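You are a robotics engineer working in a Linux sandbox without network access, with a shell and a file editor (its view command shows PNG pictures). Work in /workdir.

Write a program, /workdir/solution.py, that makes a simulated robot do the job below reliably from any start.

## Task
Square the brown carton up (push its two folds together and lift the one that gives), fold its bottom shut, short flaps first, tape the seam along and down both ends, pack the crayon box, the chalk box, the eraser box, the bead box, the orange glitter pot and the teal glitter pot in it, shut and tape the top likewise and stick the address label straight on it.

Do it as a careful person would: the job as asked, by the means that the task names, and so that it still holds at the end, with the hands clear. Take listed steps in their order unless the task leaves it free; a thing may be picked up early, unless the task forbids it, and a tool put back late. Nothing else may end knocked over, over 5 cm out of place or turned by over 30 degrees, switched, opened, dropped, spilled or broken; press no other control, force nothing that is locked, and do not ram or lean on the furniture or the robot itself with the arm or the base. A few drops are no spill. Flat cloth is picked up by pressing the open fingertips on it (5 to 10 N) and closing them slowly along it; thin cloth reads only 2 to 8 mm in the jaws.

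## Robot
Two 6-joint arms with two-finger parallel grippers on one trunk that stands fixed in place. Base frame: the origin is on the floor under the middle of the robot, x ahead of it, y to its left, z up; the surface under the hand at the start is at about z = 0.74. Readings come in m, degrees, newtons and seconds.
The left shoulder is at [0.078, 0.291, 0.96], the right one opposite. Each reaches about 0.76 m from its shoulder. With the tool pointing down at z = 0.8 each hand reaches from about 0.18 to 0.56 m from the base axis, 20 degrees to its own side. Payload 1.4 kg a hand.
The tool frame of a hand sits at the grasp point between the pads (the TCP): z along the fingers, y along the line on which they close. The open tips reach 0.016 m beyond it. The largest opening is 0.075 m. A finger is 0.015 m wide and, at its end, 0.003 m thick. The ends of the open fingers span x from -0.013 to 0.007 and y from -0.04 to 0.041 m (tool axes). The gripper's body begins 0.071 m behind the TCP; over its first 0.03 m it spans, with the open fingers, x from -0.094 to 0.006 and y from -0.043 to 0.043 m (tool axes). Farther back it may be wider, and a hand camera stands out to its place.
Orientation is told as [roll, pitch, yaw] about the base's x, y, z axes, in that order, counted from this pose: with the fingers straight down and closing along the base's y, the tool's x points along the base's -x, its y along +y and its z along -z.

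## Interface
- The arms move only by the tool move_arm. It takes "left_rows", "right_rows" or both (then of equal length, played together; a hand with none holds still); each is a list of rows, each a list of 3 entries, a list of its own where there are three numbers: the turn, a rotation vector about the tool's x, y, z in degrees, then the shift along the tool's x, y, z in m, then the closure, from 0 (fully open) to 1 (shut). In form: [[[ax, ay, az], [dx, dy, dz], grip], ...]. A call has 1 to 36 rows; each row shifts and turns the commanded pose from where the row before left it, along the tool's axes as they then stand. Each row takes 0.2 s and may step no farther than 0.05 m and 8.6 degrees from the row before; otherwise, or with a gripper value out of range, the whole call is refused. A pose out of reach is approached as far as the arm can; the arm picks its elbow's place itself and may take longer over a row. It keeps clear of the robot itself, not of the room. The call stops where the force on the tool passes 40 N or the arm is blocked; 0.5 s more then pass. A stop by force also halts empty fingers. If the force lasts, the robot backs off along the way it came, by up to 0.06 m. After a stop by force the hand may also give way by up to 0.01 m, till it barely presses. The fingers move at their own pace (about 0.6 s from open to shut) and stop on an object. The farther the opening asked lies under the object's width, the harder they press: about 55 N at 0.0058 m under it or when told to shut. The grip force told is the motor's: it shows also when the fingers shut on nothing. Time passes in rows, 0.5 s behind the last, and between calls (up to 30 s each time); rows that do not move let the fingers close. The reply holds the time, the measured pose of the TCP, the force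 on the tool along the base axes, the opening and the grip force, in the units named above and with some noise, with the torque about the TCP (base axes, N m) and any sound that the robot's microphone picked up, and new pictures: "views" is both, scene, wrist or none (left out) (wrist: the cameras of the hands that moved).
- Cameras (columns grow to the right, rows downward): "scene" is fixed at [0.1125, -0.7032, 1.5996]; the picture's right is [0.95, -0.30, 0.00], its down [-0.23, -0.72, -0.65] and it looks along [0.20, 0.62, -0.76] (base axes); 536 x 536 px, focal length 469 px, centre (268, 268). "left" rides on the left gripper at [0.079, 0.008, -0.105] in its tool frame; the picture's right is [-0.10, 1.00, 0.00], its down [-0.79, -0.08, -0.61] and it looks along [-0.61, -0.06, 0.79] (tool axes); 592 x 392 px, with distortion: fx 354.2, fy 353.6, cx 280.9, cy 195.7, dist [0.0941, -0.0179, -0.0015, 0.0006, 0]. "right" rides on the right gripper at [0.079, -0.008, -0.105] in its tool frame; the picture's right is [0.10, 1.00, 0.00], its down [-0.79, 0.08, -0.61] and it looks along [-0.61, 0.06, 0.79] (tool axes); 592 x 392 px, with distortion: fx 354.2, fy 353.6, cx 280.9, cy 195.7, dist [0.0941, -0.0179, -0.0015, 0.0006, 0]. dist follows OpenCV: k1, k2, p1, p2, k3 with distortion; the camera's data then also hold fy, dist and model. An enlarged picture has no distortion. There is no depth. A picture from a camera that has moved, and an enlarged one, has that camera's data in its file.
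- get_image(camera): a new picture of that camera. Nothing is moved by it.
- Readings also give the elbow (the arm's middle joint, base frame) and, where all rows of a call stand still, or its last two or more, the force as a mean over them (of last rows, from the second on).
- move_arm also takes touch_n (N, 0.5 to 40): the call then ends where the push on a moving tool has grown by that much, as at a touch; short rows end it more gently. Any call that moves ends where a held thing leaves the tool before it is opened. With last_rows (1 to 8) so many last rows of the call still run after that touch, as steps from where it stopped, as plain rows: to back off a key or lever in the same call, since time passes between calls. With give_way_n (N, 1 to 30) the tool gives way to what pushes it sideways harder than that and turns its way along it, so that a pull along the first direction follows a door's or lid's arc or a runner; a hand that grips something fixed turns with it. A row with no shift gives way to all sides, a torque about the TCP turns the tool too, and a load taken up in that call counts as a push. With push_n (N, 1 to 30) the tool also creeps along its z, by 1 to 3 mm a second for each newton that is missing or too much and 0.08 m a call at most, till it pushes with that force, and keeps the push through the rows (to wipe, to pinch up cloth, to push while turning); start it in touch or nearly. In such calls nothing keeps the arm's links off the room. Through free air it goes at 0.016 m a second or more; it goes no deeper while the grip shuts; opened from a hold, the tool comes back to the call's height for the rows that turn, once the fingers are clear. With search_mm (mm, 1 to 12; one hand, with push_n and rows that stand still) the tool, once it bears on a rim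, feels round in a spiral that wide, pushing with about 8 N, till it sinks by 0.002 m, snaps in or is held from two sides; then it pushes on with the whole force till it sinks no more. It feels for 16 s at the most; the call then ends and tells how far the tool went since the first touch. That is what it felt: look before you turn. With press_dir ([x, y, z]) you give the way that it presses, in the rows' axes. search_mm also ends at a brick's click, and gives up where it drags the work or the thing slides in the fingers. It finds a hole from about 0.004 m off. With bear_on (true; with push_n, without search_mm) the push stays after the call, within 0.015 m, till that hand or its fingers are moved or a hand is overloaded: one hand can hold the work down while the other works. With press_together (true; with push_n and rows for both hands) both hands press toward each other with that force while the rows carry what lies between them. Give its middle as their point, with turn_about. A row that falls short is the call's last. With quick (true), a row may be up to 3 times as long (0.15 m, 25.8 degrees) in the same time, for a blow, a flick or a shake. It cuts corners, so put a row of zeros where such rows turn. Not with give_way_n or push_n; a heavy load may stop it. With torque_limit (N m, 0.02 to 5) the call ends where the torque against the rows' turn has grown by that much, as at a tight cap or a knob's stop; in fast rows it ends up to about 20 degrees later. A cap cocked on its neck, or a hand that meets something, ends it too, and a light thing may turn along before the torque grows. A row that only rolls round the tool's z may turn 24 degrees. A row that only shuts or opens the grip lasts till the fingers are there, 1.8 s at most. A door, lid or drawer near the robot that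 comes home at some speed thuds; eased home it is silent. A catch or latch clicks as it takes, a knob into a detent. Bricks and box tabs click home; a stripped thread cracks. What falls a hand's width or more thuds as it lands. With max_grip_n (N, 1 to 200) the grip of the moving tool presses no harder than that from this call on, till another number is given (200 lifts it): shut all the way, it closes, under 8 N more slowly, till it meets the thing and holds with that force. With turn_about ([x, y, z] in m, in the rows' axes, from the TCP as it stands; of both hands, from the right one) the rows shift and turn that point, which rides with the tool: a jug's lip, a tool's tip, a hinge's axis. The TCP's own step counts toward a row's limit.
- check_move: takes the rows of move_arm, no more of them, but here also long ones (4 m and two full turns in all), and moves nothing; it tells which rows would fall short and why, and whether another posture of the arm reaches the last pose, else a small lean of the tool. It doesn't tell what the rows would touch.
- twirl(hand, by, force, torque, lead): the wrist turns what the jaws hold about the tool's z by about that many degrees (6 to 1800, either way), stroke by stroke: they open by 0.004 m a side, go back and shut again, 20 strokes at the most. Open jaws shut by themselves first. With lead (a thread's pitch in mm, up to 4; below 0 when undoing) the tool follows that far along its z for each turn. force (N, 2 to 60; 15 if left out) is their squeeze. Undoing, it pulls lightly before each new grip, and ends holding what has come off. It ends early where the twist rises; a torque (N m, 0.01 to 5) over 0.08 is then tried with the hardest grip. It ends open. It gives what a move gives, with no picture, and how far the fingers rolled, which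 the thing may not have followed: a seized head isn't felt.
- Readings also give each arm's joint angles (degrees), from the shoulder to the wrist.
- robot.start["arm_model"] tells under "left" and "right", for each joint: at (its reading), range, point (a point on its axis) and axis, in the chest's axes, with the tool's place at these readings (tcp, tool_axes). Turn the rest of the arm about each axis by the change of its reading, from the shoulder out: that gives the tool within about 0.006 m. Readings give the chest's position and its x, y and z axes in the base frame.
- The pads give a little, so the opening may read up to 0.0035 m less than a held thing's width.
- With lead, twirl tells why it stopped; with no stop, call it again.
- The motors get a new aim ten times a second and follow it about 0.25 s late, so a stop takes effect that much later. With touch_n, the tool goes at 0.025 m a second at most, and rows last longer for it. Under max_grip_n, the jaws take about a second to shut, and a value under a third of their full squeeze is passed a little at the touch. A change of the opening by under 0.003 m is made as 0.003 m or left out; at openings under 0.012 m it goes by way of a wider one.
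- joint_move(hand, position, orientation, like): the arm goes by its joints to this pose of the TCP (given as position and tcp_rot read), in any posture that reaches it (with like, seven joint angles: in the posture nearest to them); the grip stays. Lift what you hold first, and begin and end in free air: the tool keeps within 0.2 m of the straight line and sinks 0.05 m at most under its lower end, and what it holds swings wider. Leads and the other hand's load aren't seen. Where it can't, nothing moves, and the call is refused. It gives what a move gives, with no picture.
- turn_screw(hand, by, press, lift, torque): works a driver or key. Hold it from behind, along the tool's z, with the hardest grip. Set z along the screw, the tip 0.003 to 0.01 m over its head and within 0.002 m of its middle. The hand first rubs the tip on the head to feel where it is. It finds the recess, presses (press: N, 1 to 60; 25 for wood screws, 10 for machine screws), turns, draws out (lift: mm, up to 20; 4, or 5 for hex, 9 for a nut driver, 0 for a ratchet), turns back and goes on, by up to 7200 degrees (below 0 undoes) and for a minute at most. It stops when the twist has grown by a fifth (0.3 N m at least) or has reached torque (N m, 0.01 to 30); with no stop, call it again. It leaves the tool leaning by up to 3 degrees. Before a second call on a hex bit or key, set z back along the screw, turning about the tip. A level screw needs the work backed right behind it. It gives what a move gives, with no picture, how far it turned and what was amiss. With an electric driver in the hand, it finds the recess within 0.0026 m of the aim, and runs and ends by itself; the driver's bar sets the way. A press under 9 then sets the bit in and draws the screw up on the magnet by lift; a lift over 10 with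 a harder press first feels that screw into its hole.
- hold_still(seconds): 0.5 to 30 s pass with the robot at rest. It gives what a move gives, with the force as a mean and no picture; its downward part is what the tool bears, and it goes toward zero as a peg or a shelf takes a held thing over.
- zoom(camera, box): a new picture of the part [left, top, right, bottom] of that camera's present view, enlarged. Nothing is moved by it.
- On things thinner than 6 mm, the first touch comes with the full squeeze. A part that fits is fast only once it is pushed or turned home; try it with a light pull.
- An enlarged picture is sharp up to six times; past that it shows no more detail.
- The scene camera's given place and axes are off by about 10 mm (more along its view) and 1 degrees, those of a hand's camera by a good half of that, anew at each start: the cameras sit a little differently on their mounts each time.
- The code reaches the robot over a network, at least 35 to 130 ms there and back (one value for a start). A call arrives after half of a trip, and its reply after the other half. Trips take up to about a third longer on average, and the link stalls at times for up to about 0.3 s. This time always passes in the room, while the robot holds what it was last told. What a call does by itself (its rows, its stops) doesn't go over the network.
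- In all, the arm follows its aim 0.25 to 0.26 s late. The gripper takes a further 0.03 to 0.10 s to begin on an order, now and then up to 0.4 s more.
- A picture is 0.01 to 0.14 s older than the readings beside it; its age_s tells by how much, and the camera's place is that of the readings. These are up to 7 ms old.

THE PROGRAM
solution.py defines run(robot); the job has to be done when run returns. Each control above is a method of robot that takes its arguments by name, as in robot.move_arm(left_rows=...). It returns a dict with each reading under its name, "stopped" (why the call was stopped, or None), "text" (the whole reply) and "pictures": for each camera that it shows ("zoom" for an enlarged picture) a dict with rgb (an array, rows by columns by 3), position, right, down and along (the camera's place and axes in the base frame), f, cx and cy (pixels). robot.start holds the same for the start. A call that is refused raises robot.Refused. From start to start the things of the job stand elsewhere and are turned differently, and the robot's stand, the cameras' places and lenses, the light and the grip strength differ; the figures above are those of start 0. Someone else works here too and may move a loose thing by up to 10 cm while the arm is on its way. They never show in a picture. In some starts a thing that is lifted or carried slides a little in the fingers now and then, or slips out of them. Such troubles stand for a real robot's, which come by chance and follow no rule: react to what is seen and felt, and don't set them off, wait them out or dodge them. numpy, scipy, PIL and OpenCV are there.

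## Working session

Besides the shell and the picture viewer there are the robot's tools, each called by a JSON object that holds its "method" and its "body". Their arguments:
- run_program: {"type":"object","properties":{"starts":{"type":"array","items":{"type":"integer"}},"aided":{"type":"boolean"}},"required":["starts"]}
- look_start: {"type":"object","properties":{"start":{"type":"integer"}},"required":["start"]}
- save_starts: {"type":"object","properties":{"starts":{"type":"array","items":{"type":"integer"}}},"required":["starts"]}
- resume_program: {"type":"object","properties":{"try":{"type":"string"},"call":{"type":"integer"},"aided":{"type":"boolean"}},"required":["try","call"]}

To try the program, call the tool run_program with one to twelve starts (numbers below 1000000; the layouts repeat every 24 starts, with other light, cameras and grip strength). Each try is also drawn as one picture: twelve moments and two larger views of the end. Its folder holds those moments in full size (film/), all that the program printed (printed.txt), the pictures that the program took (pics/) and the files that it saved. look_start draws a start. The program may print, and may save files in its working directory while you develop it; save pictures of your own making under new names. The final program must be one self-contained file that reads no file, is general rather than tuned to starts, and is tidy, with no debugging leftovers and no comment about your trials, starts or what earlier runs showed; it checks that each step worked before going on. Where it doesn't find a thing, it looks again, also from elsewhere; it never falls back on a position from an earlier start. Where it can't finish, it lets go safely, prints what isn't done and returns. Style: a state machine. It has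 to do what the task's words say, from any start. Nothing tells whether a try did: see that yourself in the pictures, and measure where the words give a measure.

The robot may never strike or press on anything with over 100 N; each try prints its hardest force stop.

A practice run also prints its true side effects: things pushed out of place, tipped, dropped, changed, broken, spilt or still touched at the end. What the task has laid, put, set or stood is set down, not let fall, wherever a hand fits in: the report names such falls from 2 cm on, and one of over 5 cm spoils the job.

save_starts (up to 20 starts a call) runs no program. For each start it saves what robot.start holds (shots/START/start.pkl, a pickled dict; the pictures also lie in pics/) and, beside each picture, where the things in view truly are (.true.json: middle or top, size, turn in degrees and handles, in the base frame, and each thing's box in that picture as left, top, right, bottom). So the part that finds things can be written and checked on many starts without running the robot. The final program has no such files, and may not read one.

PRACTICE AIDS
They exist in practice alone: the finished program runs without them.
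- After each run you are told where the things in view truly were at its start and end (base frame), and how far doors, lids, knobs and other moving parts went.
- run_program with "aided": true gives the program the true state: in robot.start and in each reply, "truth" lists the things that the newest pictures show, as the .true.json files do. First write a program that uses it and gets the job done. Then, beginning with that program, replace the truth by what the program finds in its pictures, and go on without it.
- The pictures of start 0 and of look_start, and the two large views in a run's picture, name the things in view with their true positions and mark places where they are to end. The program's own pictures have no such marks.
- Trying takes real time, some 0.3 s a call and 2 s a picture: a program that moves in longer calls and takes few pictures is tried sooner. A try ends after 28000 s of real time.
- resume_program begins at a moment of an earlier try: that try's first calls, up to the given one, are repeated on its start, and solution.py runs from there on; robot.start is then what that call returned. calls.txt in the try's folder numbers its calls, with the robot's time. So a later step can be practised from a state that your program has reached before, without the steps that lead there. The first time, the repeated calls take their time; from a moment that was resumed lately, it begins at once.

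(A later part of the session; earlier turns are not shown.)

```bash
cd /workdir; cat src/h_job.py
```

```text
# ---------------------------------------------------------------- laying out the work

def work_spot(card, on_table):
    """The carton as it is to stand: in easy reach, well on the table and clear of the card."""
    def cost(carton):
        return abs(carton.pose.p[0] - .47) + 10 * (max(.11 - on_table(carton.pose.p), 0) + max(.04 - gap(carton.hull, [card]), 0))

    return min((standing(x, -.05 - .5 * max(x - .47, 0), -37) for x in np.arange(.43, .531, .005)), key=cost)


def work_zones(carton, beside=.14):
    """What must be free round the carton, for the hands and for the gun."""
    ground = level(*carton.pose.p[:2], TABLE, carton.pose.yaw)
    return [block(ground, (-.2, -.14, 0), (.15, beside, .06)), block(ground, (-.2, -.04, 0), (.22, .04, .06))]


def squaring_room(body, flat, work):
    squaring = Squaring(body, flat)
    return min(squaring.room, StandingUp(body, "left", LEFT, squaring.lying(60), work._replace(corner=60)).room)


def squaring_spot(body, flat, work):
    """The place nearest to the flat carton where it can be squared and stood up."""
    places = [level(x, y, TABLE, yaw) for x in (.43, .45, .47, .49) for y in (0, .04, .08, .12) for yaw in (-100, -90, -80)]
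    places = [place for place in places if gap(moved(FLAT, place), [body.things["card"]]) > .015]
    places.sort(key=lambda place: norm(place.p - flat.p) + .002 * abs(wrap(place.yaw - flat.yaw)))
    rooms = []
    for place in [flat] + places:
        rooms.append(squaring_room(body, place, work))
        if rooms[-1] > (8 if place is flat else 11):
            break
    log("  squaring rooms", ints(rooms))
    return ([flat] + places)[int(np.argmax(rooms))]


# ---------------------------------------------------------------- the job

ANY_CARD = block(BASE, (.6, -.45, .7), (1.2, .4, 1.04))
SQUARE, LABEL_ON, GUN_BACK = "square the carton up", "stick the label on", "put the tape gun back"
SHUT_END = {end: f"fold the {end} shut and tape it" for end in ("bottom", "top")}
PACK = {name: f"pack the {name}" for name in GOODS}


class Job:
    """The state machine. Each state does one step, checks it and names the next state.

    After trouble the hands let go and draw back, and the state begins again with a new look."""

    TRIES = {"make_room": 16, "place_flat": 14, "square": 8, "stand_up": 10, "true_up": 6, "crease": 8, "centre": 12, "turn": 10, "pack": 12}
    AFTER_TROUBLE = {"square": "stand_up", "true_up": "stand_up", "fold": "review", "tape": "review", "check_tape": "review",
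                     "lean": "review", "pack": "centre"}

    def __init__(self, robot):
        self.body = Body(robot)
        self.eyes = Eyes(self.body)
        self.state, self.visits = "find_carton", Counter()
        self.todo = [SQUARE, SHUT_END["bottom"], *PACK.values(), SHUT_END["top"], LABEL_ON]
        self.flat = self.flat_goal = self.outcomes = self.carton = self.work = None
        self.gun_home = self.gun_rest = self.gun_grip = self.in_hand = self.labelling = None

    def step(self):
        self.visits[self.state] += 1
        if self.visits[self.state] > self.TRIES.get(self.state, 5):
            print(f"{self.state}: giving up")
            self.state = "return_gun" if GUN_BACK in self.todo and self.state != "return_gun" else None
            return
        try:
            self.state = getattr(self, self.state)()
        except Exception as trouble:
            print(f"{self.state}: {trouble}"); log("TROUBLE", self.state, trouble, where(trouble))
            self.state = self.AFTER_TROUBLE.get(self.state, self.state)
            self.recover()

    def recover(self):
        for _ in range(3):
            try:
                return self.let_go()
            except Exception as trouble:
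                print(f"letting go: {trouble}"); log("TROUBLE", "let_go", trouble, where(trouble))

    def let_go(self):
        """Put down what is held, stop pressing, and draw the hands back."""
        body = self.body
        if "gun" not in body.things and self.gun_rest is not None and holds_gun(body):
            self.lay_gun(self.gun_rest)
        if body.left.held is not None and body.left.width > .02:
            self.put_aside()
        for hand, arm in body.arms.items():
            arm.carry()
            body.move(**{hand: [FREE] + [closure(arm.width + .02)] * 3 * arm.pinching}, max_grip_n=200)
        for hand in HANDS:
            body.leave(hand)
        body.park(*HANDS)

    def done(self, step):
        if step in self.todo:
            self.todo.remove(step)
            self.visits.clear()

    @property
    def end(self):
        """The end of the carton that is being shut."""
        return "bottom" if SHUT_END["bottom"] in self.todo else "top"

    def see_carton(self, *guesses, **doubt):
        guesses, doubt["board"] = guesses or [self.carton], LABELLED_BOARD if self.labelling else BOARD
        carton = self.eyes.carton(guesses, **doubt) or self.eyes.carton(guesses, **{**doubt, "spread": .05, "turn": 20})
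        if carton is None:
            raise Trouble("the carton is not as expected")
        self.carton = carton
        return carton

    # -------------------------------------------------------------- getting ready

    def find_carton(self):
        body = self.body
        body.move(left=0.0, right=0.0)
        body.things["card"] = ANY_CARD
        self.flat = self.eyes.flat()
        self.eyes.seek("card")
        return "calibrate"

    def calibrate(self):
        body, sightings = self.body, {}
        for hand, arm in body.arms.items():
            sightings[hand] = []
            for pose in calibration_poses(body, hand, self.flat, 11):
                body.travel(hand, pose)
                body.wait(.5)
                camera = body.picture(hand)
                edges = aligned_on_flat(camera, self.flat)
                if edges is not None:
                    sightings[hand].append(Sighting(arm.q - WIND_UP * arm.strain, camera, edges))
            body.park(hand)
        before, self.flat = self.flat, self.eyes.flat(self.flat)
        camera = body.look(self.flat.p, .28)
        edges = aligned_on_flat(camera, self.flat)
        if not near(before, self.flat, .005, 1.5) or edges is None or min(map(len, sightings.values())) < 6:
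            return "calibrate"
        self.flat, misfits = calibrate(body, self.flat, sightings, [Sighting(None, camera, edges)]); log("calibrated", {h: len(s) for h, s in sightings.items()}, np.round(misfits, 1), self.flat.p, self.flat.yaw)
        return "survey"

    def survey(self):
        body, eyes = self.body, self.eyes
        eyes.table = None
        missing = eyes.seek("card", "gun", "feeder", *GOODS)
        if missing:
            raise Trouble("not to be seen: " + ", ".join(missing))
        self.work = work_spot(body.things["card"], eyes.on_table)
        self.flat = eyes.flat(self.flat)
        self.flat_goal = squaring_spot(body, self.flat, self.work); log("  work", self.work.pose.p, "flat", self.flat.p, round(self.flat.yaw), "->", self.flat_goal.p, round(self.flat_goal.yaw))
        return "shift_gun"

    def zones(self, beside=.14):
        """What must be kept free for the steps to come."""
        zones = work_zones(self.work, beside)
        if SQUARE in self.todo:
            zones += [moved(FLAT, frame) for frame in sliding_way(self.flat, self.flat_goal, FLAT, self.body.things["card"])]
            zones.append(block(self.flat_goal, (-.265, -.09, 0), (.225, .11, .06)))
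        return zones

    def fetch_gun(self, grip=None):
        """Take the gun up in this grip, or in the plain one that reaches it."""
        body, eyes = self.body, self.eyes
        for _ in range(4):
            gun = eyes.places["gun"] if "gun" in body.things else eyes.find("gun")
            chosen = grip or plain_grip(body, gun)
            over_gun(body, gun, chosen)
            if eyes.confirm("gun", "right") and take_gun(body, eyes.places["gun"], chosen):
                return chosen
            body.right.carry()
        raise Trouble("the tape gun could not be taken")

    def lay_gun(self, place):
        lay_gun(self.body, place)
        self.eyes.note("gun", place)
        if not self.eyes.confirm("gun", "right"):
            raise Trouble("the tape gun does not lie where it was put")

    def shift_gun(self):
        """Lay the gun out of the way, and turned so that it can be taken for taping."""
        body, eyes = self.body, self.eyes
        self.gun_grip = self.fetch_gun()
        self.gun_rest = eyes.places["gun"]
        if self.gun_home is None:
            self.gun_home = eyes.places["gun"]
            self.todo.append(GUN_BACK)
        self.gun_rest = gun_rest(body, self.gun_grip, self.zones() + body.surroundings, eyes.on_table)
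        self.lay_gun(self.gun_rest)
        body.park("right")
        return "make_room"

    def take(self, name, to_pack):
        """Look at one of the goods closely and take it up; tell whether the jaws hold it."""
        body, eyes = self.body, self.eyes
        body.travel("left", body.lookout("left", eyes.places[name].p, .2), 0)
        if not eyes.confirm(name, "left"):
            return False
        place = eyes.places[name]
        grip, room = best_grip(body, name, place, to_pack)
        if room < 4:
            if not to_pack:
                eyes.note(name, draw_in(body, name, place))
            return False
        over_good(body, name, place, grip)
        if eyes.gone(name, "left"):
            return False
        self.in_hand = name
        if not pick(body, name, place, grip):
            raise Trouble(f"the {name} is not held")
        return True

    def put_aside(self):
        body, good = self.body, GOODS[self.in_hand]
        spots = grid((.27, .18), (.6, .56), .02, TABLE).reshape(-1, 3)
        gaps = np.min([distance_to(zone, spots) for zone in self.zones(.17)] + [self.eyes.on_table(spots)], 0)
        place = set_aside(body, self.in_hand, spots[gaps > good.size[0] / 2 + .025, :2])
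        self.eyes.note(self.in_hand, place)

    def make_room(self):
        """Move the goods that lie in the way of the work."""
        for name in GOODS:
            if name not in self.body.things:
                self.eyes.find(name)
            if gap(self.body.things[name], self.zones(.17)) < .008:
                if self.take(name, False):
                    self.put_aside()
                return "make_room"
        self.body.park("left")
        return "place_flat"

    # -------------------------------------------------------------- opening the carton

    def place_flat(self):
        body = self.body
        self.flat = self.eyes.flat(self.flat)
        if near(self.flat, self.flat_goal, .01, 4) or squaring_room(body, self.flat, self.work) > 8:
            return "square"
        way = sliding_way(self.flat, self.flat_goal, FLAT, body.things["card"])
        self.flat = slide(body, way, FLAT, FLAT_PRESSES)
        body.things["carton"] = moved(FLAT, self.flat)
        body.park(*HANDS)
        return "place_flat"

    def square(self):
        body = self.body
        squaring = Squaring(body, self.flat)
        width, force = ((.012, 18), (.015, 21), (.009, 21))[(self.visits["square"] - 1) % 3]
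        self.outcomes = [squaring.lying(60), squaring.lying(35, -.16), squaring.lying(4, -.18)]
        squaring.reach(width)
        if not near(self.eyes.flat(self.flat), self.flat, .006, 2) or not squaring.pop(force):
            return "place_flat"
        body.things["carton"] = self.outcomes[0]
        squaring.open(); dbg("opened")
        return "stand_up"

    def stand_up(self):
        body = self.body
        body.park("right")
        tube = self.see_carton(*self.outcomes, spread=.025, shear=14)
        if not 15 < tube.corner < 165:
            return "place_flat"
        if tube.pose.R[2, 2] < .5:
            self.carton = self.work._replace(corner=tube.corner)
            self.outcomes = [self.carton, tube, *toppled(self.carton)]
            max((StandingUp(body, hand, LEFT, tube, self.carton) for hand in HANDS), key=lambda plan: min(plan.room, 3)).stand()
        return "true_up"

    def true_up(self):
        """Bring the tube to its spot and square it, with the far flap leaned in as a brace."""
        carton = self.see_carton(spread=.02, turn=10, shear=12)
        lean_far_flap(self.body, carton, truing_shapes(carton, self.work)); dbg("trued")
        self.carton = self.work.folded([FAR], 25)
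        self.body.park("left")
        return "crease"

    def crease(self):
        body, carton = self.body, self.see_carton(shear=10, bend=(6, 15, 6, 6))
        if carton.upper[FAR] < 10 or abs(carton.corner - 90) > 16 or not near(carton.pose, self.work.pose, .03, 10):
            return "true_up"
        if carton.upper[FAR] > 42 and abs(carton.corner - 90) < 9:
            self.done(SQUARE)
            return "centre"
        crease_far_flap(body, carton); dbg("creased")
        self.carton = body.things["carton"] = carton.folded([FAR], 60)._replace(corner=90.0)
        body.park("right")
        return "crease"

    # -------------------------------------------------------------- shutting and taping an end

    def fold(self):
        folding = Folding(self.body, self.eyes, self.carton._replace(corner=90.0))
        if self.carton.upper[LEFT] < 30:
            folding.short_flaps()
        folding.left_flap()
        self.carton = folding.right_flap()
        return "tape"

    def see_flaps(self):
        """See from all sides how the upper flaps stand; tell whether they are shut."""
        self.carton = self.carton._replace(upper=(70.0, 70.0, 25.0, 45.0))
        carton = self.see_carton(views=3, spread=.025, turn=10, shear=4, bend=(25,) * 4)
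        if min(carton.upper[RIGHT:]) > 78:
            self.carton = carton._replace(upper=SHUT)
        return self.carton.upper == SHUT

    def review(self):
        return "check_tape" if self.see_flaps() else "centre"

    def tape(self):
        body = self.body
        if not body.left.force.any():
            self.carton = hold_shut(body, self.eyes, self.carton)
        self.fetch_gun(REVERSED)
        carton = self.see_carton(spread=.008, turn=3, bend=(0, 0, 15, 15))
        if min(carton.upper) < 78:
            raise Trouble("the flaps are not shut")
        carton = self.carton = carton._replace(upper=SHUT)
        taping = Taping(body, carton)
        taping.begin(); dbg("begun")
        taping.hold_down(carton); dbg("held")
        taping.finish(); dbg("cut")
        self.lay_gun(self.gun_rest)
        body.move(left=[FREE, body.left.aimed.shifted(.04 * Z)])
        body.park(*HANDS)
        return "check_tape"

    def check_tape(self):
        if self.eyes.tape_missing(self.see_carton(bend=(0,) * 4)):
            self.see_flaps()
            return "centre"
        end = self.end
        self.done(SHUT_END[end])
        return "turn" if end == "bottom" else "label"

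    def turn(self):
        """Tip the carton from its open flaps onto its end, and from there stand it on its bottom."""
        body = self.body
        carton = self.carton = self.eyes.posture(self.carton)
        if carton.pose.R[2, 2] < .5:
            self.carton = standing(*self.work.pose.p[:2], self.work.pose.yaw, lower=SHUT)
            StandingUp(body, "right", FAR, carton, self.carton).stand()
        elif carton.lower == SHUT:
            if not near(carton.pose, self.work.pose, .01, 3.5):
                self.slide_carton(self.work.pose)
            return "centre"
        elif near(carton.pose, self.work.pose, .03, 12):
            self.carton = postures(carton)[1]
            tip_over(body, carton)
        else:
            self.slide_carton(self.work.pose)
        body.park(*HANDS)
        return "turn"

    def slide_carton(self, goal):
        """Slide the carton toward a place, or turn it on the spot if it is mainly turned from it."""
        body, carton = self.body, self.carton
        turn = wrap(goal.yaw - carton.pose.yaw)
        turning = norm((goal.p - carton.pose.p)[:2]) < min(.018, .003 * abs(turn))
        goal = level(*(carton.pose if turning else goal).p[:2], carton.pose.p[2], goal.yaw)
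        shape = moved(carton.hull, carton.pose.inverse())
        way = sliding_way(carton.pose, goal, shape, body.things["card"])
        pose = slide(body, way, shape, couples(np.sign(turn)) if turning else CARTON_CLAMPS)
        self.carton = body.things["carton"] = carton._replace(pose=pose)
        self.see_carton(bend=(6 * (carton.upper != SHUT),) * 4)

    def centre(self):
        if not near(self.carton.pose, self.work.pose, .018, 5.5):
            self.slide_carton(self.work.pose)
            return "centre"
        if self.end == "top" and set(PACK.values()) & set(self.todo):
            return "pack"
        if self.carton.upper == SHUT:
            return "tape"
        return "lean" if self.carton.upper[FAR] < 10 else "fold"

    def pack(self):
        body, eyes = self.body, self.eyes
        body.park("right")
        name = next(name for name, step in PACK.items() if step in self.todo)
        if name not in body.things and eyes.seek(name):
            body.travel("left", body.lookout("left", self.carton.pose.p, .3), 0)
            if not eyes.in_carton(name, self.carton):
                raise Trouble(f"the {name} is not to be seen")
            self.done(PACK[name])
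            return "centre"
        to_pack = best_grip(body, name, eyes.places[name], True)[1] > 6
        if not self.take(name, to_pack):
            return "pack"
        if not to_pack:
            self.put_aside()
            return "pack"
        put_in(body, self.carton, name)
        if eyes.in_carton(name, self.carton) or eyes.seek(name):
            self.done(PACK[name])
        self.see_carton(spread=.006, turn=3); inside_view(self)
        return "centre"

    def lean(self):
        self.body.park("left")
        lean_far_flap(self.body, self.carton)
        self.carton = self.carton.folded([FAR], 25)
        self.body.park("right")
        self.see_carton(bend=(6, 15, 6, 6))
        return "centre"

    # -------------------------------------------------------------- the label, and clearing up

    def label(self):
        body, eyes = self.body, self.eyes
        if not (self.labelling and self.labelling.taken):
            body.travel("right", body.lookout("right", eyes.places["feeder"].shifted(.075 * Z).p, .25))
            if not eyes.confirm("feeder", "right"):
                return "label"
            self.labelling = Labelling(body, eyes.places["feeder"].shifted(.075 * Z), self.carton)
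            self.labelling.take(); label_view(self, self.labelling, "taken")
        return "stick_label"

    def stick_label(self):
        labelling = self.labelling
        if not labelling.taken:
            return "smooth_label"
        labelling.bring(); label_view(self, labelling, "laid")
        for _ in range(3):
            laid = self.eyes.label(labelling.place, LAYING[2])
            if laid is None:
                self.labelling = None
                return "label"
            if near(laid, labelling.place, .02, 8):
                break
            labelling.correct(laid)
        labelling.stick()
        return "smooth_label"

    def see_label(self):
        """The label on the lid, and whether it lies straight and in its place."""
        before = self.labelling.carton.pose
        place = self.see_carton(bend=(0,) * 4).pose @ before.inverse() @ self.labelling.place
        label = self.eyes.label(place)
        if label is None:
            raise Trouble("the label is not on the lid")
        return label, near(label, place, .03, 10)

    def smooth_label(self):
        label, _ = self.see_label()
        smooth(self.body, self.carton, label)
        self.body.park(*HANDS); self.see_carton(bend=(0,) * 4); label_view(self, self.labelling, "smoothed")
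        if self.see_label()[1]:
            self.done(LABEL_ON)
        return "return_gun"

    def return_gun(self):
        body, carton = self.body, self.see_carton(bend=(0,) * 4)

        def in_the_way(shift):
            hull = Block(carton.hull.pose.shifted(shift), carton.hull.half)
            room = min(1000 * gun_room(self.gun_home, [hull]), grip_rooms(body, [self.gun_home], [self.gun_grip], [hull])[0] + 4)
            return room < (22 if shift.any() else 10) - 15 * (grip_rooms(body, [self.gun_home], [self.gun_grip])[0] < 18)

        shift = next(y * Y for y in np.arange(0, .3, .01) if y > .28 or not in_the_way(y * Y))
        if shift.any():
            self.slide_carton(carton.pose.shifted(shift))
            return "return_gun"
        self.fetch_gun(self.gun_grip)
        self.lay_gun(self.gun_home)
        body.park(*HANDS)
        self.done(GUN_BACK)
        return None


def run(robot):
    job = Job(robot)
    while job.state:
        job.step()
    print("Not done: " + "; ".join(job.todo) if job.todo else "The carton is packed, taped and labelled.")
```

```bash
cd /workdir; sed -n 1,205p src/g2_flaps.py; cat src/f_carton.py
```

```text
# ---------------------------------------------------------------- folding flaps
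#
# The empty carton is so light that a push from the side tips or drags it. So a flap is either pinched
# and turned, or pressed from above with the slanted edge of the shut fingers (the claw).

Key = namedtuple("Key", "angle lean width radius centred aside", defaults=(False, 0.0))
TOE, BALL, ARCH, HEEL = vec((-.0105, 0, .016), (-.025, 0, -.012), (-.064, 0, -.043), (-.091, 0, -.052))
SPAN = .07, -62, 1
STANCES = [(y / 1000, skew, swing) for y in range(-20, 21, 5) for skew in range(0, 25, 3) for swing in range(-15, 11, 5)]


def astride(carton, side, hold, key):
    """The tool pose whose outer fingertip lies on a flap at the key's angle, or whose jaws are centred on it.

    A hold is the place along the hinge, the hand's skew along the hinge and which way round it is."""
    along, skew, flip = hold
    R = carton.flap_frame(side, 1, key.lean).R
    point = carton.flap_frame(side, 1, key.angle) @ vec(-SKIN, along + key.aside, key.radius)
    return tip_at(point + R[:, 0] * (SKIN if key.centred else max(key.width / 2, SKIN)),
                  R @ axes(vec(0, sin(skew), -cos(skew)), y=flip * X))


def holds(low, high):
    return [(along / 100, skew, flip) for along in range(low, high + 1) for skew in range(-64, 65, 4) for flip in (1, -1)]


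def clear_of(angle, width=.045):
    return Key(angle, angle, width, .09, True)


def pinch_keys(start, *angles, radius=.045):
    return [clear_of(start), Key(start, start, .045, radius, True)] + [Key(a, a, 0, radius) for a in angles]


def best_hold(body, hand, side, keys, cartons, options, partners=(None,)):
    """The hold with the most room for all keys, and its poses. The last carton and partner go on to the end."""
    cartons, partners = (list(given) + [given[-1]] * len(keys) for given in (cartons, partners))
    rooms = np.transpose([body.ease(hand, stack([astride(carton, side, hold, key) for hold in options]),
                                    [TABLE_TOP] + carton.flaps_up(side), width=key.width, partner=partner)
                          for key, carton, partner in zip(keys, cartons, partners)])
    best = np.argmin(crowding(rooms) + [.2 * abs(skew) + 200 * abs(along) for along, skew, _ in options])
    log("  hold", hand, "NFRL"[side], options[best], ints(rooms[best]))
    return options[best], [astride(carton, side, options[best], key) for key, carton in zip(keys, cartons)]


def claw(carton, side, stance, angle, radius, part, tilt):
    """The tool pose that lays a part of the claw on a short flap, the toe toward the near end."""
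    y, skew, swing = stance
    point = carton.flap_frame(side, 1, angle) @ vec(-SKIN, 0, radius) + y * carton.pose.R[:, 1]
    skew = skew + 170 * max(point[2] - carton.hinge(side).p[2], 0) + .25 * (40 - tilt)
    R = carton.pose.R @ rot(Z, swing) @ rot(X, skew) @ pointing(180, tilt, 180)
    return Pose(point - R @ part, R)


def far_keys(start, *ends):
    return ([(start, FLAP + .02, ARCH, 40)] + [(a, FLAP, ARCH, 40) for a in np.linspace(start, max(68, start + 6), 4)]
            + [(angle, radius, HEEL, 40) for angle, radius in ends])


def near_keys(start):
    return ([(start, FLAP + .02, BALL, 30)] + [(a, FLAP, BALL, 30) for a in np.linspace(start, max(45, start + 6), 4)]
            + [(max(62, start + 12), .05, TOE, 30), (74, .052, TOE, 27), (83, .052, TOE, 24)])


def best_stance(body, carton, side, keys, obstacles, liking=lambda stance: 0):
    ways = [[claw(carton, side, stance, *key) for key in keys] for stance in STANCES]
    rooms = body.ease("right", stack([pose for way in ways for pose in way]), obstacles, width=0).reshape(len(ways), -1)
    best = np.argmin(crowding(rooms) + [liking(o) + .5 * o[1] + .3 * abs(o[2]) for o in STANCES])
    log("  stance", "NF"[side], STANCES[best], ints(rooms[best]))
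    return STANCES[best], ways[best]


def press_flap(body, carton, side, keys, way):
    """Lead the claw from above a short flap down onto it, mostly downward so that the table holds the carton."""
    def force(angle, radius, part, _):
        lean = np.interp(angle, (60, 92), (13, 5)) if part is TOE else np.clip(90 - angle, 0, 15)
        size = (.003 * angle + .06) / radius if part is TOE else min(3 / sin(max(angle, 0) + lean), 7)
        return size * (sin(lean) * carton.hinge(side).R[:, 0] - cos(lean) * Z)

    body.right.presses_at = (BALL + 2 * TOE) / 3 if side == NEAR else ARCH
    body.approach("right", way[0], 1, 0)
    body.move(right=way[1], speed=.06)
    body.bear("right", [(pose, force(*key)) for pose, key in zip(way[2:], keys[2:])], vec(.15, .15, 1))


def lean_far_flap(body, carton, shapes=()):
    """Pinch the far flap and lean it in.

    With shapes, the left hand pinches the left flap, and both hands first lead the tube through these."""
    count, cartons = len(shapes), [carton, carton, *shapes]
    keys = pinch_keys(carton.upper[FAR], *[0] * count, 25, 55) + [Key(28, 28, .045, .045, True), clear_of(28)]
    _, right = best_hold(body, "right", FAR, keys, cartons, holds(-4, 4))
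    body.approach("right", right[0], closure(.045), 0)
    body.move(right=[right[1], 1, 1, 1, 1], speed=.08)
    if shapes:
        partners = body.right.angles(stack([right[1], *right[1:]]))
        keys = pinch_keys(carton.upper[LEFT], *[0] * (count + 3), radius=.057) + [clear_of(0)]
        _, left = best_hold(body, "left", LEFT, keys, cartons, holds(-9, -5), partners)
        body.approach("left", left[0], closure(.045), 0)
        body.move(left=[left[1], 1, 1, 1, 1], speed=.08); dbg("both")
        body.move(left[2:2 + count], right[2:2 + count], speed=.06, spin=20); dbg("squared")
    body.move(right=[(right[-4], -1.5 * Z), right[-3], (right[-2], FREE)] + [closure(.045)] * 3 + [right[-1]], speed=.08, spin=30)
    if shapes:
        body.move(left=[closure(.045)] * 3 + [left[-1]], speed=.08)


def truing_shapes(carton, goal):
    """The tube on its way to the goal: sheared beyond square, the more the more it has sprung back, and then square."""
    beyond = np.clip(90 + 2.2 * (90 - carton.corner), 60, 126)
    opening = [goal._replace(pose=carton.pose.toward(goal.pose, part), corner=carton.corner + part * (90 - carton.corner))
               for part in (1 / 3, 2 / 3)]
    return opening + [goal._replace(pose=goal.pose.turned(rot(Z, .7 * (90 - corner)), goal.pose.p), corner=corner)
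                      for corner in (90, (90 + beyond) / 2, beyond, (90 + beyond) / 2, 90)]


def crease_far_flap(body, carton):
    """Bend the far flap so far in that it stays between the long ones and keeps the tube square."""
    keys = far_keys(carton.upper[FAR], (90, .05), (108, .05))
    stance, way = best_stance(body, carton, FAR, keys, carton.flaps_up(FAR))
    press_flap(body, carton, FAR, keys, way)
    body.move(right=[(claw(carton, FAR, stance, 75, .05, HEEL, 40), FREE), way[2], way[0]], speed=.1)


def spanning(carton, start):
    """Poses and forces of open jaws that press the right flap down from this angle and end on both long flaps."""
    keys = (start - 10, .06, 0), (start + 8, .06, 2), (start / 2 + 45, .058, 4), (78, .054, 4), (90, .05, 4)
    return [(astride(carton, RIGHT, SPAN, Key(angle, 0, .07, radius)), force * carton.flap_frame(RIGHT, 1, angle).R[:, 0])
            for angle, radius, force in keys]


def hold_shut(body, eyes, carton):
    """Press the right flap down and hold both long flaps with the left hand's open jaws."""
    for _ in range(3):
        body.approach("left", spanning(carton, 30)[0][0].shifted(.025 * Z), closure(.07), 0)
        carton = eyes.glance(carton, "left", bend=(0, 0, 10, 0))
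        if carton.upper[RIGHT] < 15:
            break
        way = spanning(carton, np.clip(carton.upper[RIGHT], 20, 45))
        body.move(left=[*way, -14 * Z], speed=.06); dbg("both")
        if norm(body.left.lag) < .02 and body.left.lag[2] < .012:
            body.things["carton"] = carton._replace(upper=SHUT)
            return body.things["carton"]
        body.move(left=[(pose, FREE) for pose, _ in way[::-2]] + [way[0][0].shifted(.025 * Z)], speed=.1)
    raise Trouble("the last flap does not go down")


class Folding:
    """The plan for shutting the upper flaps, and its steps."""

    def __init__(self, body, eyes, carton):
        self.body, self.eyes, self.carton = body, eyes, carton
        shorts_down, one_down = self.shut(NEAR, FAR), self.shut(NEAR, FAR, LEFT)
        longs = [carton.flap(LEFT), carton.flap(RIGHT)]
        self.foot_keys = far_keys(min(carton.upper[FAR], 56), (90, .046), (96, .045), (97, .052))
        stance, self.foot = best_stance(body, carton, FAR, self.foot_keys, longs, lambda o: 4000 * o[0] - 2 * o[2])
        self.lift = [claw(carton, FAR, stance, *key, 40)
                     for key in ((80, .05, HEEL), (45, FLAP, ARCH), (25, FLAP + .035, ARCH))]
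        self.toe_keys = near_keys(min(carton.upper[NEAR], 50))
        _, self.toe = best_stance(body, carton, NEAR, self.toe_keys, longs, lambda o: 4000 * o[0])
        q = body.right.angles(stack([self.toe[-1], self.foot[-1], self.lift[-1]]))

        start, pinned = min(carton.upper[LEFT], 52), 75 if carton.lower == OPEN else 69
        keys = pinch_keys(start, *np.maximum((15, 33, 52, pinned), start)) + [Key(pinned, pinned, .02, .05, True, -.035)]
        hold, self.turn = best_hold(body, "left", LEFT, keys, [shorts_down], holds(-9, -7), q[[0, 1, 1, 1, 2]])
        self.fork = [astride(carton, LEFT, (along,) + hold[1:], Key(0, 0, .035, radius, True))
                     for along, radius in ((-.078, .05), (-.07, .012), (-.068, -.006))]

        start = min(carton.upper[RIGHT], 45)
        keys = pinch_keys(start, *np.maximum((20, 45, 68), start)) + [Key(38, 38, .03, .045, True), clear_of(38)]
        _, self.lean = best_hold(body, "left", RIGHT, keys, [one_down], [(.08, skew, 1) for skew in (-64, -60, -56)])
        span, body.right.presses_at = [pose for pose, _ in spanning(carton, 30)], TIP
        partners = body.left.angles(stack([*self.turn[5:], *self.lean[::2], span[0].shifted(.025 * Z), span[0], span[-1]]))
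        pin = [carton.on_flap(LEFT, angle, radius, .06) for angle, radius in ((pinned, .048), (90, .044))]
        R = body.attitude("right", [pin[0] + .03 * Z, *pin], [carton.flap(RIGHT, 1, angle) for angle in (0, 20, 45)],
                          [[carton.flap(LEFT, 1, angle)] for angle in (pinned - 9, pinned - 5, 90)], partners, 600, -13 * Z)
        self.pin, self.pinned = [tip_at(point, R) for point in pin], pinned

    def shut(self, *sides):
        return self.carton.folded(sides, 90)

    def follow(self, guess, **doubt):
        """See where the carton has slid to, and take the plan along."""
        pose = self.eyes.glance(guess, "left", **doubt).pose
        shift, self.carton = pose @ self.carton.pose.inverse(), self.carton._replace(pose=pose)
        for poses in (self.foot, self.lift, self.turn, self.fork, self.lean, self.pin):
            poses[:] = [shift @ pose for pose in poses]

    def short_flaps(self):
        """The right claw folds the near flap, a left finger takes it over, and the claw then stands on both."""
        body = self.body
        press_flap(body, self.carton, NEAR, self.toe_keys, self.toe); dbg("near")
        body.things["carton"] = self.shut(NEAR)
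        body.approach("left", self.turn[0], closure(.035), 0)
        self.follow(self.shut(NEAR), bend=(10, 0, 0, 4))
        body.move([self.fork[0], (self.fork[1], -1 * Z), (self.fork[2], -5 * Z)], speed=.06); dbg("fork")
        body.move(right=[(self.toe[-2].shifted(.012 * Z), FREE), self.toe[3]], speed=.1); dbg("off")
        press_flap(body, self.carton, FAR, self.foot_keys[:-1], self.foot[:-1]); dbg("toe")
        body.right.presses_at = (TOE + HEEL) / 2
        body.move((self.turn[1], FREE), (self.foot[-1], -5 * Z), speed=.08); dbg("foot")
        if body.right.lag[2] > .014:
            raise Trouble("the short flaps do not go down")
        self.follow(self.shut(NEAR, FAR), bend=(0, 0, 0, 4))



# ---------------------------------------------------------------- the opened carton

LONG, SHORT, FLAP, SKIN = .2135, .1535, .075, .0018
NEAR, FAR, RIGHT, LEFT = range(4)
HINGE_HEIGHT = (.0425, .0425, .0465, .0465)
HALF_WIDTH = (SHORT / 2, SHORT / 2, LONG / 2, LONG / 2)
SLIT = .0035
END, WALL = LONG / 2 + SKIN, SHORT / 2 + SKIN


class Carton(namedtuple("Carton", "pose corner upper lower")):
    """The carton about its middle: x along the long walls, z toward the flaps being worked on.

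    `corner` is the angle between its walls. `upper` and `lower` hold the angles of the flaps at the
    two ends (0 open, 90 shut), named as they stand for taping: the short ones NEAR and FAR, then
    the long ones RIGHT and LEFT."""

    def hinge(self, side, end=1):
        """A flap's hinge: x points into the carton, z along the open flap."""
        across = SHORT / 2 * vec(cos(self.corner), sin(self.corner), 0)
        place, yaw = [(-LONG / 2 * X, self.corner - 90), (LONG / 2 * X, self.corner + 90),
                      (-across, 90), (across, -90)][side]
        turn = rot(Z, yaw) if end > 0 else rot(Z, yaw) @ rot(X, 180)
        return self.pose @ Pose(place + end * HINGE_HEIGHT[side] * Z, turn)

    def flap_frame(self, side, end=1, angle=None):
        angle = (self.upper if end > 0 else self.lower)[side] if angle is None else angle
        return self.hinge(side, end) @ Pose(np.zeros(3), rot(Y, angle))

    def flap(self, side, end=1, angle=None):
        half = HALF_WIDTH[side] - SLIT
        return block(self.flap_frame(side, end, angle), (-SKIN, -half, 0), (SKIN, half, FLAP))

    def flaps_up(self, but):
        """The upper flaps that still stand, but for one."""
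        return [self.flap(side) for side in range(4) if side != but and self.upper[side] < 80]

    def wall(self, side):
        half = HALF_WIDTH[side]
        return block(self.hinge(side), (-SKIN, -half, -2 * HINGE_HEIGHT[side]), (SKIN, half, 0))

    @property
    def walls(self):
        return [self.wall(side) for side in range(4)]

    @property
    def panels(self):
        return self.walls + [self.flap(side, end) for end in (1, -1) for side in range(4)]

    @property
    def hull(self):
        """The smallest box along its own axes that holds it."""
        points = self.pose.local(np.vstack([corners_of(panel) for panel in self.panels]))
        return block(self.pose, points.min(0), points.max(0))

    def on_flap(self, side, angle, radius=.055, along=0.0):
        """Where a fingertip is when it bears on the outside of an upper flap."""
        return self.flap_frame(side, 1, angle) @ vec(-.004, along, radius)

    def folded(self, sides, angle):
        return self._replace(upper=tuple(angle if side in sides else was for side, was in enumerate(self.upper)))


OPEN, SHUT = (0.0,) * 4, (90.0,) * 4


def standing(x, y, yaw, corner=90.0, upper=OPEN, lower=OPEN):
    """The carton standing on its lower flaps, open or shut."""
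    height = HINGE_HEIGHT[LEFT] + (FLAP if lower == OPEN else SKIN)
    return Carton(level(x, y, TABLE + height, yaw), corner, upper, lower)
```

```bash
cd /workdir; cat dev/dry.py; grep -n "hold left L" tmp/dry2.txt tmp/dry5.txt tmp/dry14.txt | head -20; grep -l "TODO \['" tmp/dry[0-9]*.txt; grep -h TROUBLE tmp/dry[0-9]*.txt | cut -c1-150 | sort | uniq -c
```

```text
"""kinematic dry run: python3 dev/dry.py [-v] layouts..."""
import sys,time,traceback
from off import *
import lib
VERB='-v' in sys.argv
LINES=[]
def _log(*a):
    LINES.append(' '.join(map(str,a)))
    if VERB: print(*a)
lib.log=_log
for n in ('seen','tape_views','inside_view','label_view'): setattr(lib,n,lambda *a,**k: None)
LAY=pickle.load(open('/workdir/tmp/layouts.pkl','rb'))
class Refused(Exception): pass
FakeRobot.Refused=Refused; FakeRobot.calls=0
W={}
def src():
    f=[f for f in traceback.extract_stack() if f.filename.endswith('lib.py') and f.name not in ('move','follow','travel','approach','park','bear','settle','step','leave')][-1]; return f.name+':'+f.line[:70]
def play(self,paths,**o):
    job=W['job']; n=max(len(p) for p in paths.values()); W['t']+=.2*n+.6
    for h,path in paths.items():
        a=self.arms[h]; q=np.array([r[0] for r in path])
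        skip=W.get('target'); things={k:v for k,v in self.things.items() if k not in('carton',skip) and not(k=='gun' and h=='right')}
        if 'gun' in self.things and h=='left': things['gun']=self.things['gun']
        m,r=a.balls(q)
        for k,t in things.items():
            d=(distance_to(t,m)-r).min()
            if d<.004 and not(k=='feeder' and job.state=='label' and d>-.004): W['hits'].setdefault((job.end,src(),h,k),[]).append(d)
        rj=room_in_joints(q).min()
        if rj<1: W['hits'].setdefault((job.end,src(),h,'joints'),[]).append(rj/1000)
        d=min((distance_to(b,m[:,4:])-np.minimum(r[4:],.022)).min() for b in (STAND,MAST))
        if d<-.003: W['hits'].setdefault((job.end,src(),h,'stand'),[]).append(d)
        was=a.grip; a.q=a.aim=q[-1]; a.grip=path[-1][1]; a.force=path[-1][2]
        a.width=max(WIDEST*(1-a.grip),W['width'][h])
        if was==1 and a.grip<1: W['width'][h]=0
    g=self.clearance('left',self.left.q[None],[],self.right.q)[0]
    if g<-.003: W['hits'].setdefault((job.end,src(),'arms'),[]).append(g)
    return True
Body.play=play; Body.regain=lambda s,h: None; Body.wait=lambda s,t: None; Body.picture=lambda s,*a,**k: None; Body.look=lambda s,*a,**k: None; Body.overview=lambda s: None
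def wrapf(name,pre):
    f=getattr(lib,name)
    def g(*a,**k): pre(*a,**k); return f(*a,**k)
    setattr(lib,name,g)
wrapf('take_gun',lambda *a: W['width'].update(right=.021))
def prepick(body,name,place,grip): W['width']['left']=section(GOODS[name],grip._replace(skew=0)); W['target']=name
wrapf('pick',prepick)
lib.dbg=lib.arms=lambda *a,**k: None
_stand=StandingUp.stand
def stand(s): s.arm.grip=min(s.arm.grip,.99); W['width'][s.hand]=.003; _log('  stand room',s.hand,round(s.room)); _stand(s); W['width'][s.hand]=0
StandingUp.stand=stand
_lf=Folding.left_flap
def lf(s):
    b=s.body; b.left.grip=min(b.left.grip,.99); W['width']['left']=.003; _lf(s)
Folding.left_flap=lf
def glance(self,guess,hand,**d): self.body.things['carton']=guess; return guess
Eyes.glance=glance
def posture(self,guess): self.body.park(*HANDS); self.body.things['carton']=guess; return guess
Eyes.posture=posture; Eyes.tape_missing=lambda s,c: False; Eyes.in_carton=lambda *a: True; Eyes.gone=lambda *a: False; Eyes.label=lambda s,p,slope=0: p
lib.where=lambda e: '@'+' > '.join(f.line[:60] for f in traceback.extract_tb(e.__traceback__)[1:-1]) if isinstance(e,Trouble) else traceback.format_exc(); lib.keep=lib.dump=lambda *a,**k: None
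_begin=Taping.begin
def begin(s):
    Body.heard=property(lambda b:'rip',lambda b,v:None); _begin(s)
Taping.begin=begin
def seek(self,*names):
    self.body.park(*self.body.idle); self.table=W['table']
    for n in names:
        self.note(n,self.places.get(n) or W['places'][n])
    return []
Eyes.seek=seek; Eyes.confirm=lambda s,n,h: True
def flat(self,guess=None):
    f=guess or W['flat']; self.body.things['carton']=moved(FLAT,f); return f
Eyes.flat=flat
def carton(self,guess,**d):
    guess=guess[0]
    self.body.things['carton']=guess; self.body.unblock(panel_corners(guess).reshape(-1,3)); return guess
Eyes.carton=carton
def cal(self):
    for h in HANDS:
        P=calibration_poses(self.body,h,self.flat,11)
        if len(P)<11: _log('!! calibration poses',h,len(P))
    return 'survey'
Job.calibrate=cal
def dry(n,until=None):
    pl,tb,fl=LAY[n]; pl={k:Pose(*v) for k,v in pl.items()}
    if n==19: pl['gun']=level(.42,-.24,TABLE,0)
    if n==23: pl['gun']=level(.47,-.19,TABLE,0)
    if n==16: pl['bead box']=level(.4,.4,TABLE,20)
    job=Job(FakeRobot(n)); del LINES[:]
    W.update(job=job,places=pl,table=tb,flat=Pose(*fl),t=0,hits={},width=dict(left=0,right=0),target=None)
    t0=time.time(); seq=[]; err=''
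    try:
        while job.state and job.state!=until:
            if job.state in ('label','pack','square') and job.state not in seq: pickle.dump(job,open('/workdir/tmp/job%d_%s.pkl'%(n,job.state),'wb'))
            _log('==',job.state); seq.append(job.state); t1=time.time(); job.step()
            if time.time()-t1>12: _log('!! slow',seq[-1],round(time.time()-t1))
    except Exception as e: err=traceback.format_exc()[-400:] if not isinstance(e,Trouble) else str(e)
    c=Counter(seq)
    print('L%d sim %.0fs cpu %.0fs'%(n,W['t'],time.time()-t0),{k:v for k,v in c.items() if k in('make_room','place_flat','pack','return_gun')},err,'TODO',job.todo)
    open('/workdir/tmp/dry%d.txt'%n,'w').write('\n'.join(LINES))
    for l in LINES:
        if l.startswith(('TROUBLE','!!','  slide')): print('     ',l[:400])
    for k,v in W['hits'].items(): print('      HIT',k,round(1000*min(v)))
    return job
if __name__=='__main__':
    for a in sys.argv[1:]:
        if a!='-v': dry(int(a)); sys.stdout.flush()
tmp/dry2.txt:23:  hold left L (-0.05, 56, -1) (37,24,19,18,18,15,10,15,18,18,4,18,14)
tmp/dry2.txt:31:  hold left L (-0.09, 64, -1) (26,28,27,25,22,16,13)
tmp/dry2.txt:115:  hold left L (-0.08, 64, -1) (25,23,21,20,22,8,1)
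tmp/dry5.txt:23:  hold left L (-0.05, 56, -1) (37,24,19,18,18,15,10,15,18,18,4,18,14)
tmp/dry5.txt:31:  hold left L (-0.09, 64, -1) (26,28,27,25,22,16,13)
tmp/dry5.txt:119:  hold left L (-0.08, 64, -1) (25,23,21,20,22,8,1)
tmp/dry14.txt:23:  hold left L (-0.05, 56, -1) (37,24,19,18,18,15,10,15,18,18,4,18,14)
tmp/dry14.txt:31:  hold left L (-0.09, 64, -1) (26,28,27,25,22,16,13)
tmp/dry14.txt:115:  hold left L (-0.08, 64, -1) (25,23,21,20,22,8,1)
      5 TROUBLE label the label is out of reach @self.labelling = Labelling(body, eyes.places["feeder"].shift
```

```bash
cd /workdir; cat dev/off.py; cat dev/y1.py; cat dev/strip.py; cat src/g1_square.py | sed -n 1,110p
```

```text
import sys,json,glob,pickle; sys.path.insert(0,'/workdir/tmp')
from lib import *
np.set_printoptions(precision=3, suppress=True, linewidth=200)
class FakeRobot:
    def __init__(s,n=12): s.start=pickle.load(open('/workdir/shots/%d/start.pkl'%n,'rb'))
def fake_body():
    b=Body(FakeRobot())
    for h,a in b.arms.items(): a.q=a.aim=a.angles(b.parks[h])
    return b
def truth(n):
    T={}
    for f in sorted(glob.glob('/workdir/shots/%d/pics/*.true.json'%n)):
        j=json.load(open(f))
        for t in (j['things'] if isinstance(j,dict) else j): T[t['name']]=t
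    return T
def log(*a): print(*a)
def ints(v): return '(' + ','.join('%d' % round(x) for x in v) + ')'
import lib; lib.log=log
def why(b,h,poses,obstacles=(),width=None):
    out=[]
    for P in poses:
        q=b.arms[h].angles(P); m,r=b.arms[h].balls(q[None],width); s='j%s:%.0f'%(ints(q),room_in_joints(q))
        if len(obstacles):
            d=np.array([distance_to(o,m[0])-r for o in obstacles]); k=np.unravel_index(d.argmin(),d.shape); s+=' o%d b%d %.0f'%(k[0],k[1],1000*d.min())
        out.append(s)
    print('   ',' | '.join(out))
lib.ints=ints; lib.dbg=lib.arms=lambda *a,**k: None
EDGE={0:.18,1:.25,2:.20,3:.26,4:.33,5:.31,6:.30,7:.29,8:.27,9:.26,10:.27,11:.34,12:.24,13:.20,14:.30,15:.31,16:.22,17:.38,18:.31,19:.19,20:.30,21:.30,22:.2,23:.21}
def work_spot_of(n):
    x=float(np.clip(.47,EDGE[n]+.125,max(EDGE[n]+.30,.45))); return x,-.05-.5*max(x-.47,0),-38
def flat_truth(T):
    if 'brown carton' in T: t=T['brown carton']; return level(*t['centre'][:2],TABLE,t['yaw'])@level(.0732,0,0,0)
    t=T['brown carton back wall']; return level(*t['centre'][:2],TABLE,heading(t['axis'])+90)@level(-.0765,0,0,0)
import zlib
def _unpack(o):
    if isinstance(o, dict): return {k: _unpack(v) for k, v in o.items()}
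    if isinstance(o, list): return [_unpack(v) for v in o]
    if isinstance(o, tuple):
        if o[0] == '__nt__': return getattr(lib,o[1])(*_unpack(o[2]))
        if o[0] == '__t__': return tuple(_unpack(o[1]))
        x = object.__new__(getattr(lib,o[1])); x.__dict__.update(_unpack(o[2])); return x
    return o
def load_job(path):
    calls, packed, truth = pickle.loads(zlib.decompress(open(glob.glob('/workdir/runs/'+path+'*')[0],'rb').read()))
    job=_unpack(packed); b=job.eyes.body=job.body; b.left,b.right=b.arms['left'],b.arms['right']; b.parks={h:b.parking(h) for h in HANDS}; return job
SNAPS = True
def experiment(job, body):
    drive(job, (), 4)
"""python3 dev/strip.py [out] : src/*.py without the development calls"""
import ast, glob, sys, re
DEBUG = {'log', 'dbg', 'arms', 'seen', 'keep', 'dump', 'inside_view', 'label_view', 'snap'}
text = ''.join(open(f).read() for f in sorted(glob.glob('/workdir/src/*.py')))
def is_debug(s):
    if isinstance(s, ast.If): return not s.orelse and all(map(is_debug, s.body))
    if not isinstance(s, ast.Expr): return False
    v = s.value.elt if isinstance(s.value, ast.ListComp) else s.value
    return isinstance(v, ast.Call) and isinstance(v.func, ast.Name) and v.func.id in DEBUG
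spans = []
def walk(n):
    for c in ast.iter_child_nodes(n):
        if isinstance(c, ast.stmt) and is_debug(c): spans.append((c.lineno - 1, c.col_offset, c.end_lineno - 1, c.end_col_offset))
        else: walk(c)
walk(ast.parse(text))
lines = text.split('\n')
for a, i, b, j in sorted(spans, reverse=True):
    before, after = lines[a][:i], lines[b][j:]
    if before.strip(): lines[a:b + 1] = [before.rstrip().rstrip(';') + after]
    elif after.strip(): lines[a:b + 1] = [before + after.lstrip('; ')]
    else: del lines[a:b + 1]
out = '\n'.join(lines)
ast.parse(out)
for w in ('traceback', 'ints(', 'robot.calls', 'log(', 'dbg', '; '):
    for k, l in enumerate(out.split('\n')):
        if w in l and not (w == 'log(' and 'np.log' in l) and not (w == 'ints(' and 'joints(' in l or 'points(' in l) and not (w == '; ' and not re.search(r'\); \w', l)): print('LEFT', k + 1, l.strip()[:120])
open(sys.argv[1] if len(sys.argv) > 1 else '/workdir/solution.py', 'w').write(out)
print(len(lines), 'lines; longest', max(map(len, lines)))


# ---------------------------------------------------------------- sliding, squaring and standing up

FLAT = block(BASE, (-.18, -.1215, 0), (.18, .1215, .013))
FLAT_PRESSES = [(vec(*a, .012), vec(*b, .012)) for a, b in (
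    ((-.15, 0), (.15, 0)), ((-.08, 0), (.15, 0)), ((-.15, .09), (.15, -.09)), ((-.15, -.09), (.15, .09)), ((-.15, .09), (.15, .09)),
    ((-.15, -.09), (.15, -.09)), ((-.08, .09), (.08, -.09)), ((-.08, -.09), (.08, .09)), ((.07, -.09), (.07, .09)))]
CARTON_CLAMPS = [(vec(-END, 0, -.015), vec(END, 0, -.015))] + [
    (vec(x, WALL, -.015), vec(x, -WALL, -.015)) for x in (-.05, -.02, 0, .02, .05)]


def couples(sense):
    """Pairs of points on opposite walls at which pushes turn the carton on the spot."""
    points = [(-sense * .08, WALL), (-sense * .06, WALL), (-END, -sense * .052)]
    return [(vec(x, y, -.015), vec(-x, -y, -.015)) for x, y in points]


def into_wall(point):
    return -np.sign(point[0]) * X if abs(point[0]) >= END else -np.sign(point[1]) * Y


def touching(point, R, push):
    """The tool pose whose shut fingertips just meet a surface at a point."""
    return tip_at(point - (np.abs(push @ R[:, :2]) @ vec(.0075, .003)) * push, R)


def sliding_way(start, goal, shape, card):
    """Frames from one place to another, bent away from the card. `shape` is the thing's block in its frame."""
    way = [start]
    steps = int(max(norm(goal.p - start.p) / .02, abs(wrap(goal.yaw - start.yaw)) / 8)) + 1
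    for step in range(steps):
        way.append(start.toward(goal, (step + 1) / steps))
        while gap(moved(shape, way[-1]), [card]) < .012:
            way[-1] = way[-1].shifted(-.003 * X)
    return way


def slide(body, way, shape, pairs):
    """Slide a thing through frames with a fingertip of each hand, at the best of these pairs of points, as far as the
    arms allow. The flat carton is pressed from above. The opened one is pressed from two sides, and best behind its
    middle, or else its front edge digs in. Returns the frame that it has come to."""
    touched = [[TABLE_TOP, moved(shape, frame)] for frame in way]
    around = [Block(box.pose, box.half + .006) for box in body.surroundings]
    course = unit(way[-1].p - way[0].p) * (shape is not FLAT)
    plans = []
    for pair in pairs + [pair[::-1] for pair in pairs]:
        spots = np.array([frame @ np.array(pair) for frame in way])
        apart = (spots[:, 0] - spots[:, 1])[:, 1] > -.03
        lever = spots[0].mean(0) - way[0].p
        if apart[:2].all():
            rooms = [body.rooms(hand, spots[:, k], around, touched) for k, hand in enumerate(HANDS)]
            least = np.minimum.accumulate(np.where(apart, np.min([room.max(1) for room in rooms], 0), -9))
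            count = int((least > 6).sum())
            liking = (.01 * least[count - 1] + .3 * min(spots[:max(count, 1), :, 0].min(), .34)
                      - 5 * max(lever @ course, -.02) - 4 * abs(np.cross(lever, course)[2]))
            plans.append((count + liking, count, pair, spots, rooms))
    for _, count, pair, spots, rooms in sorted(plans, key=lambda plan: -plan[0]):
        if count < 2:
            break
        pushes = np.array([[-Z if shape is FLAT else frame.R @ into_wall(point) for point in pair] for frame in way[:count]])
        attitudes = [smoothest(rooms[k][:count], -25 * pushes[:, k] @ ATTITUDES[:, :, 2].T) for k in range(2)]
        poses = [[tip_at(spot, R) if shape is FLAT else touching(spot, R, push)
                  for spot, R, push in zip(spots[:, k], attitudes[k], pushes[:, k])] for k in range(2)]
        gaps = [body.clearance("left", body.left.angles(left)[None], [], body.right.angles(right), 0)[0]
                for left, right in zip(*poses)]
        count = int((np.minimum.accumulate(gaps) > .003).sum())
        if count < 2:
            continue
        log("  slide", count, "of", len(way), ints(1000 * way[0].local(spots[0]).ravel()), ints(1000 * np.array(gaps)))
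        first, last = ([poses[k][n].shifted(-.016 * pushes[n, k]) for k in range(2)] for n in (0, count - 1))
        for hand, pose in zip(HANDS, first):
            body.approach(hand, pose.shifted(.015 * Z), 1, 0)
        body.move(*([first[k], poses[k][0]] for k in range(2)), speed=.04)
        if shape is FLAT:
            body.drag(poses[0][:count], poses[1][:count], 4)
        elif norm(np.cross(pair[1] - pair[0], into_wall(pair[0]))) > .01:
            body.shove(poses[0][:count], poses[1][:count], pushes[:count])
        else:
            body.clamp(poses[0][:count], poses[1][:count], 9)
        body.move(*([(pose, FREE), pose.shifted(.02 * Z)] for pose in last), speed=.06)
        return way[count - 1]
    raise Trouble("the carton cannot be slid")


class Squaring:
    """The left fingertip backs the fold that stays; the right one pushes the other fold, lifts it and leads
    it over the top, well beyond square, because the board springs back.

    The layers part only if both folds are pushed just between them. So each hand slides in on the table,
    leaning so far, and with its jaws so wide, that the leading edge of a fingertip is at that height."""

    OPENING = ((28, 7), (36, 6), (46, 5), (60, 4), (75, 3), (90, 3), (105, 3), (115, 3), (126, 3))
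    PITCHES = (-20, -10, 0, 10, 20, 30)

    def __init__(self, body, flat):
        self.body, self.flat, self.pitch, self.room = body, flat, {}, 99.0
        for hand, keys in (("left", lambda: [self.above("left"), *map(self.backing, (15, 75, 105, 126)), *self.retreat("left")]),
                           ("right", lambda: [self.above("right"), self.finger("right", .2, .003, 30),
                                              *map(self.leading, (25, 60, 90, 126)), *self.retreat("right")])):
            ways = []
            for self.pitch[hand] in self.PITCHES:
                ways.append(keys())
            rooms = body.easiest(hand, ways, [body.things["card"], body.things["feeder"]], width=0)
            best = np.argmin(crowding(rooms[:, None], 14) + np.abs(self.PITCHES))
            self.pitch[hand], self.room = self.PITCHES[best], min(self.room, rooms[best])

    def finger(self, hand, x, z, lean):
        R, pitch = rot(Z, 90) @ rot(X, lean) @ DOWN, self.pitch[hand]
        return self.flat @ tip_at(vec(x, 0, z) - .007 * abs(sin(pitch)) * R[:, 2], R @ rot(Y, pitch))
```

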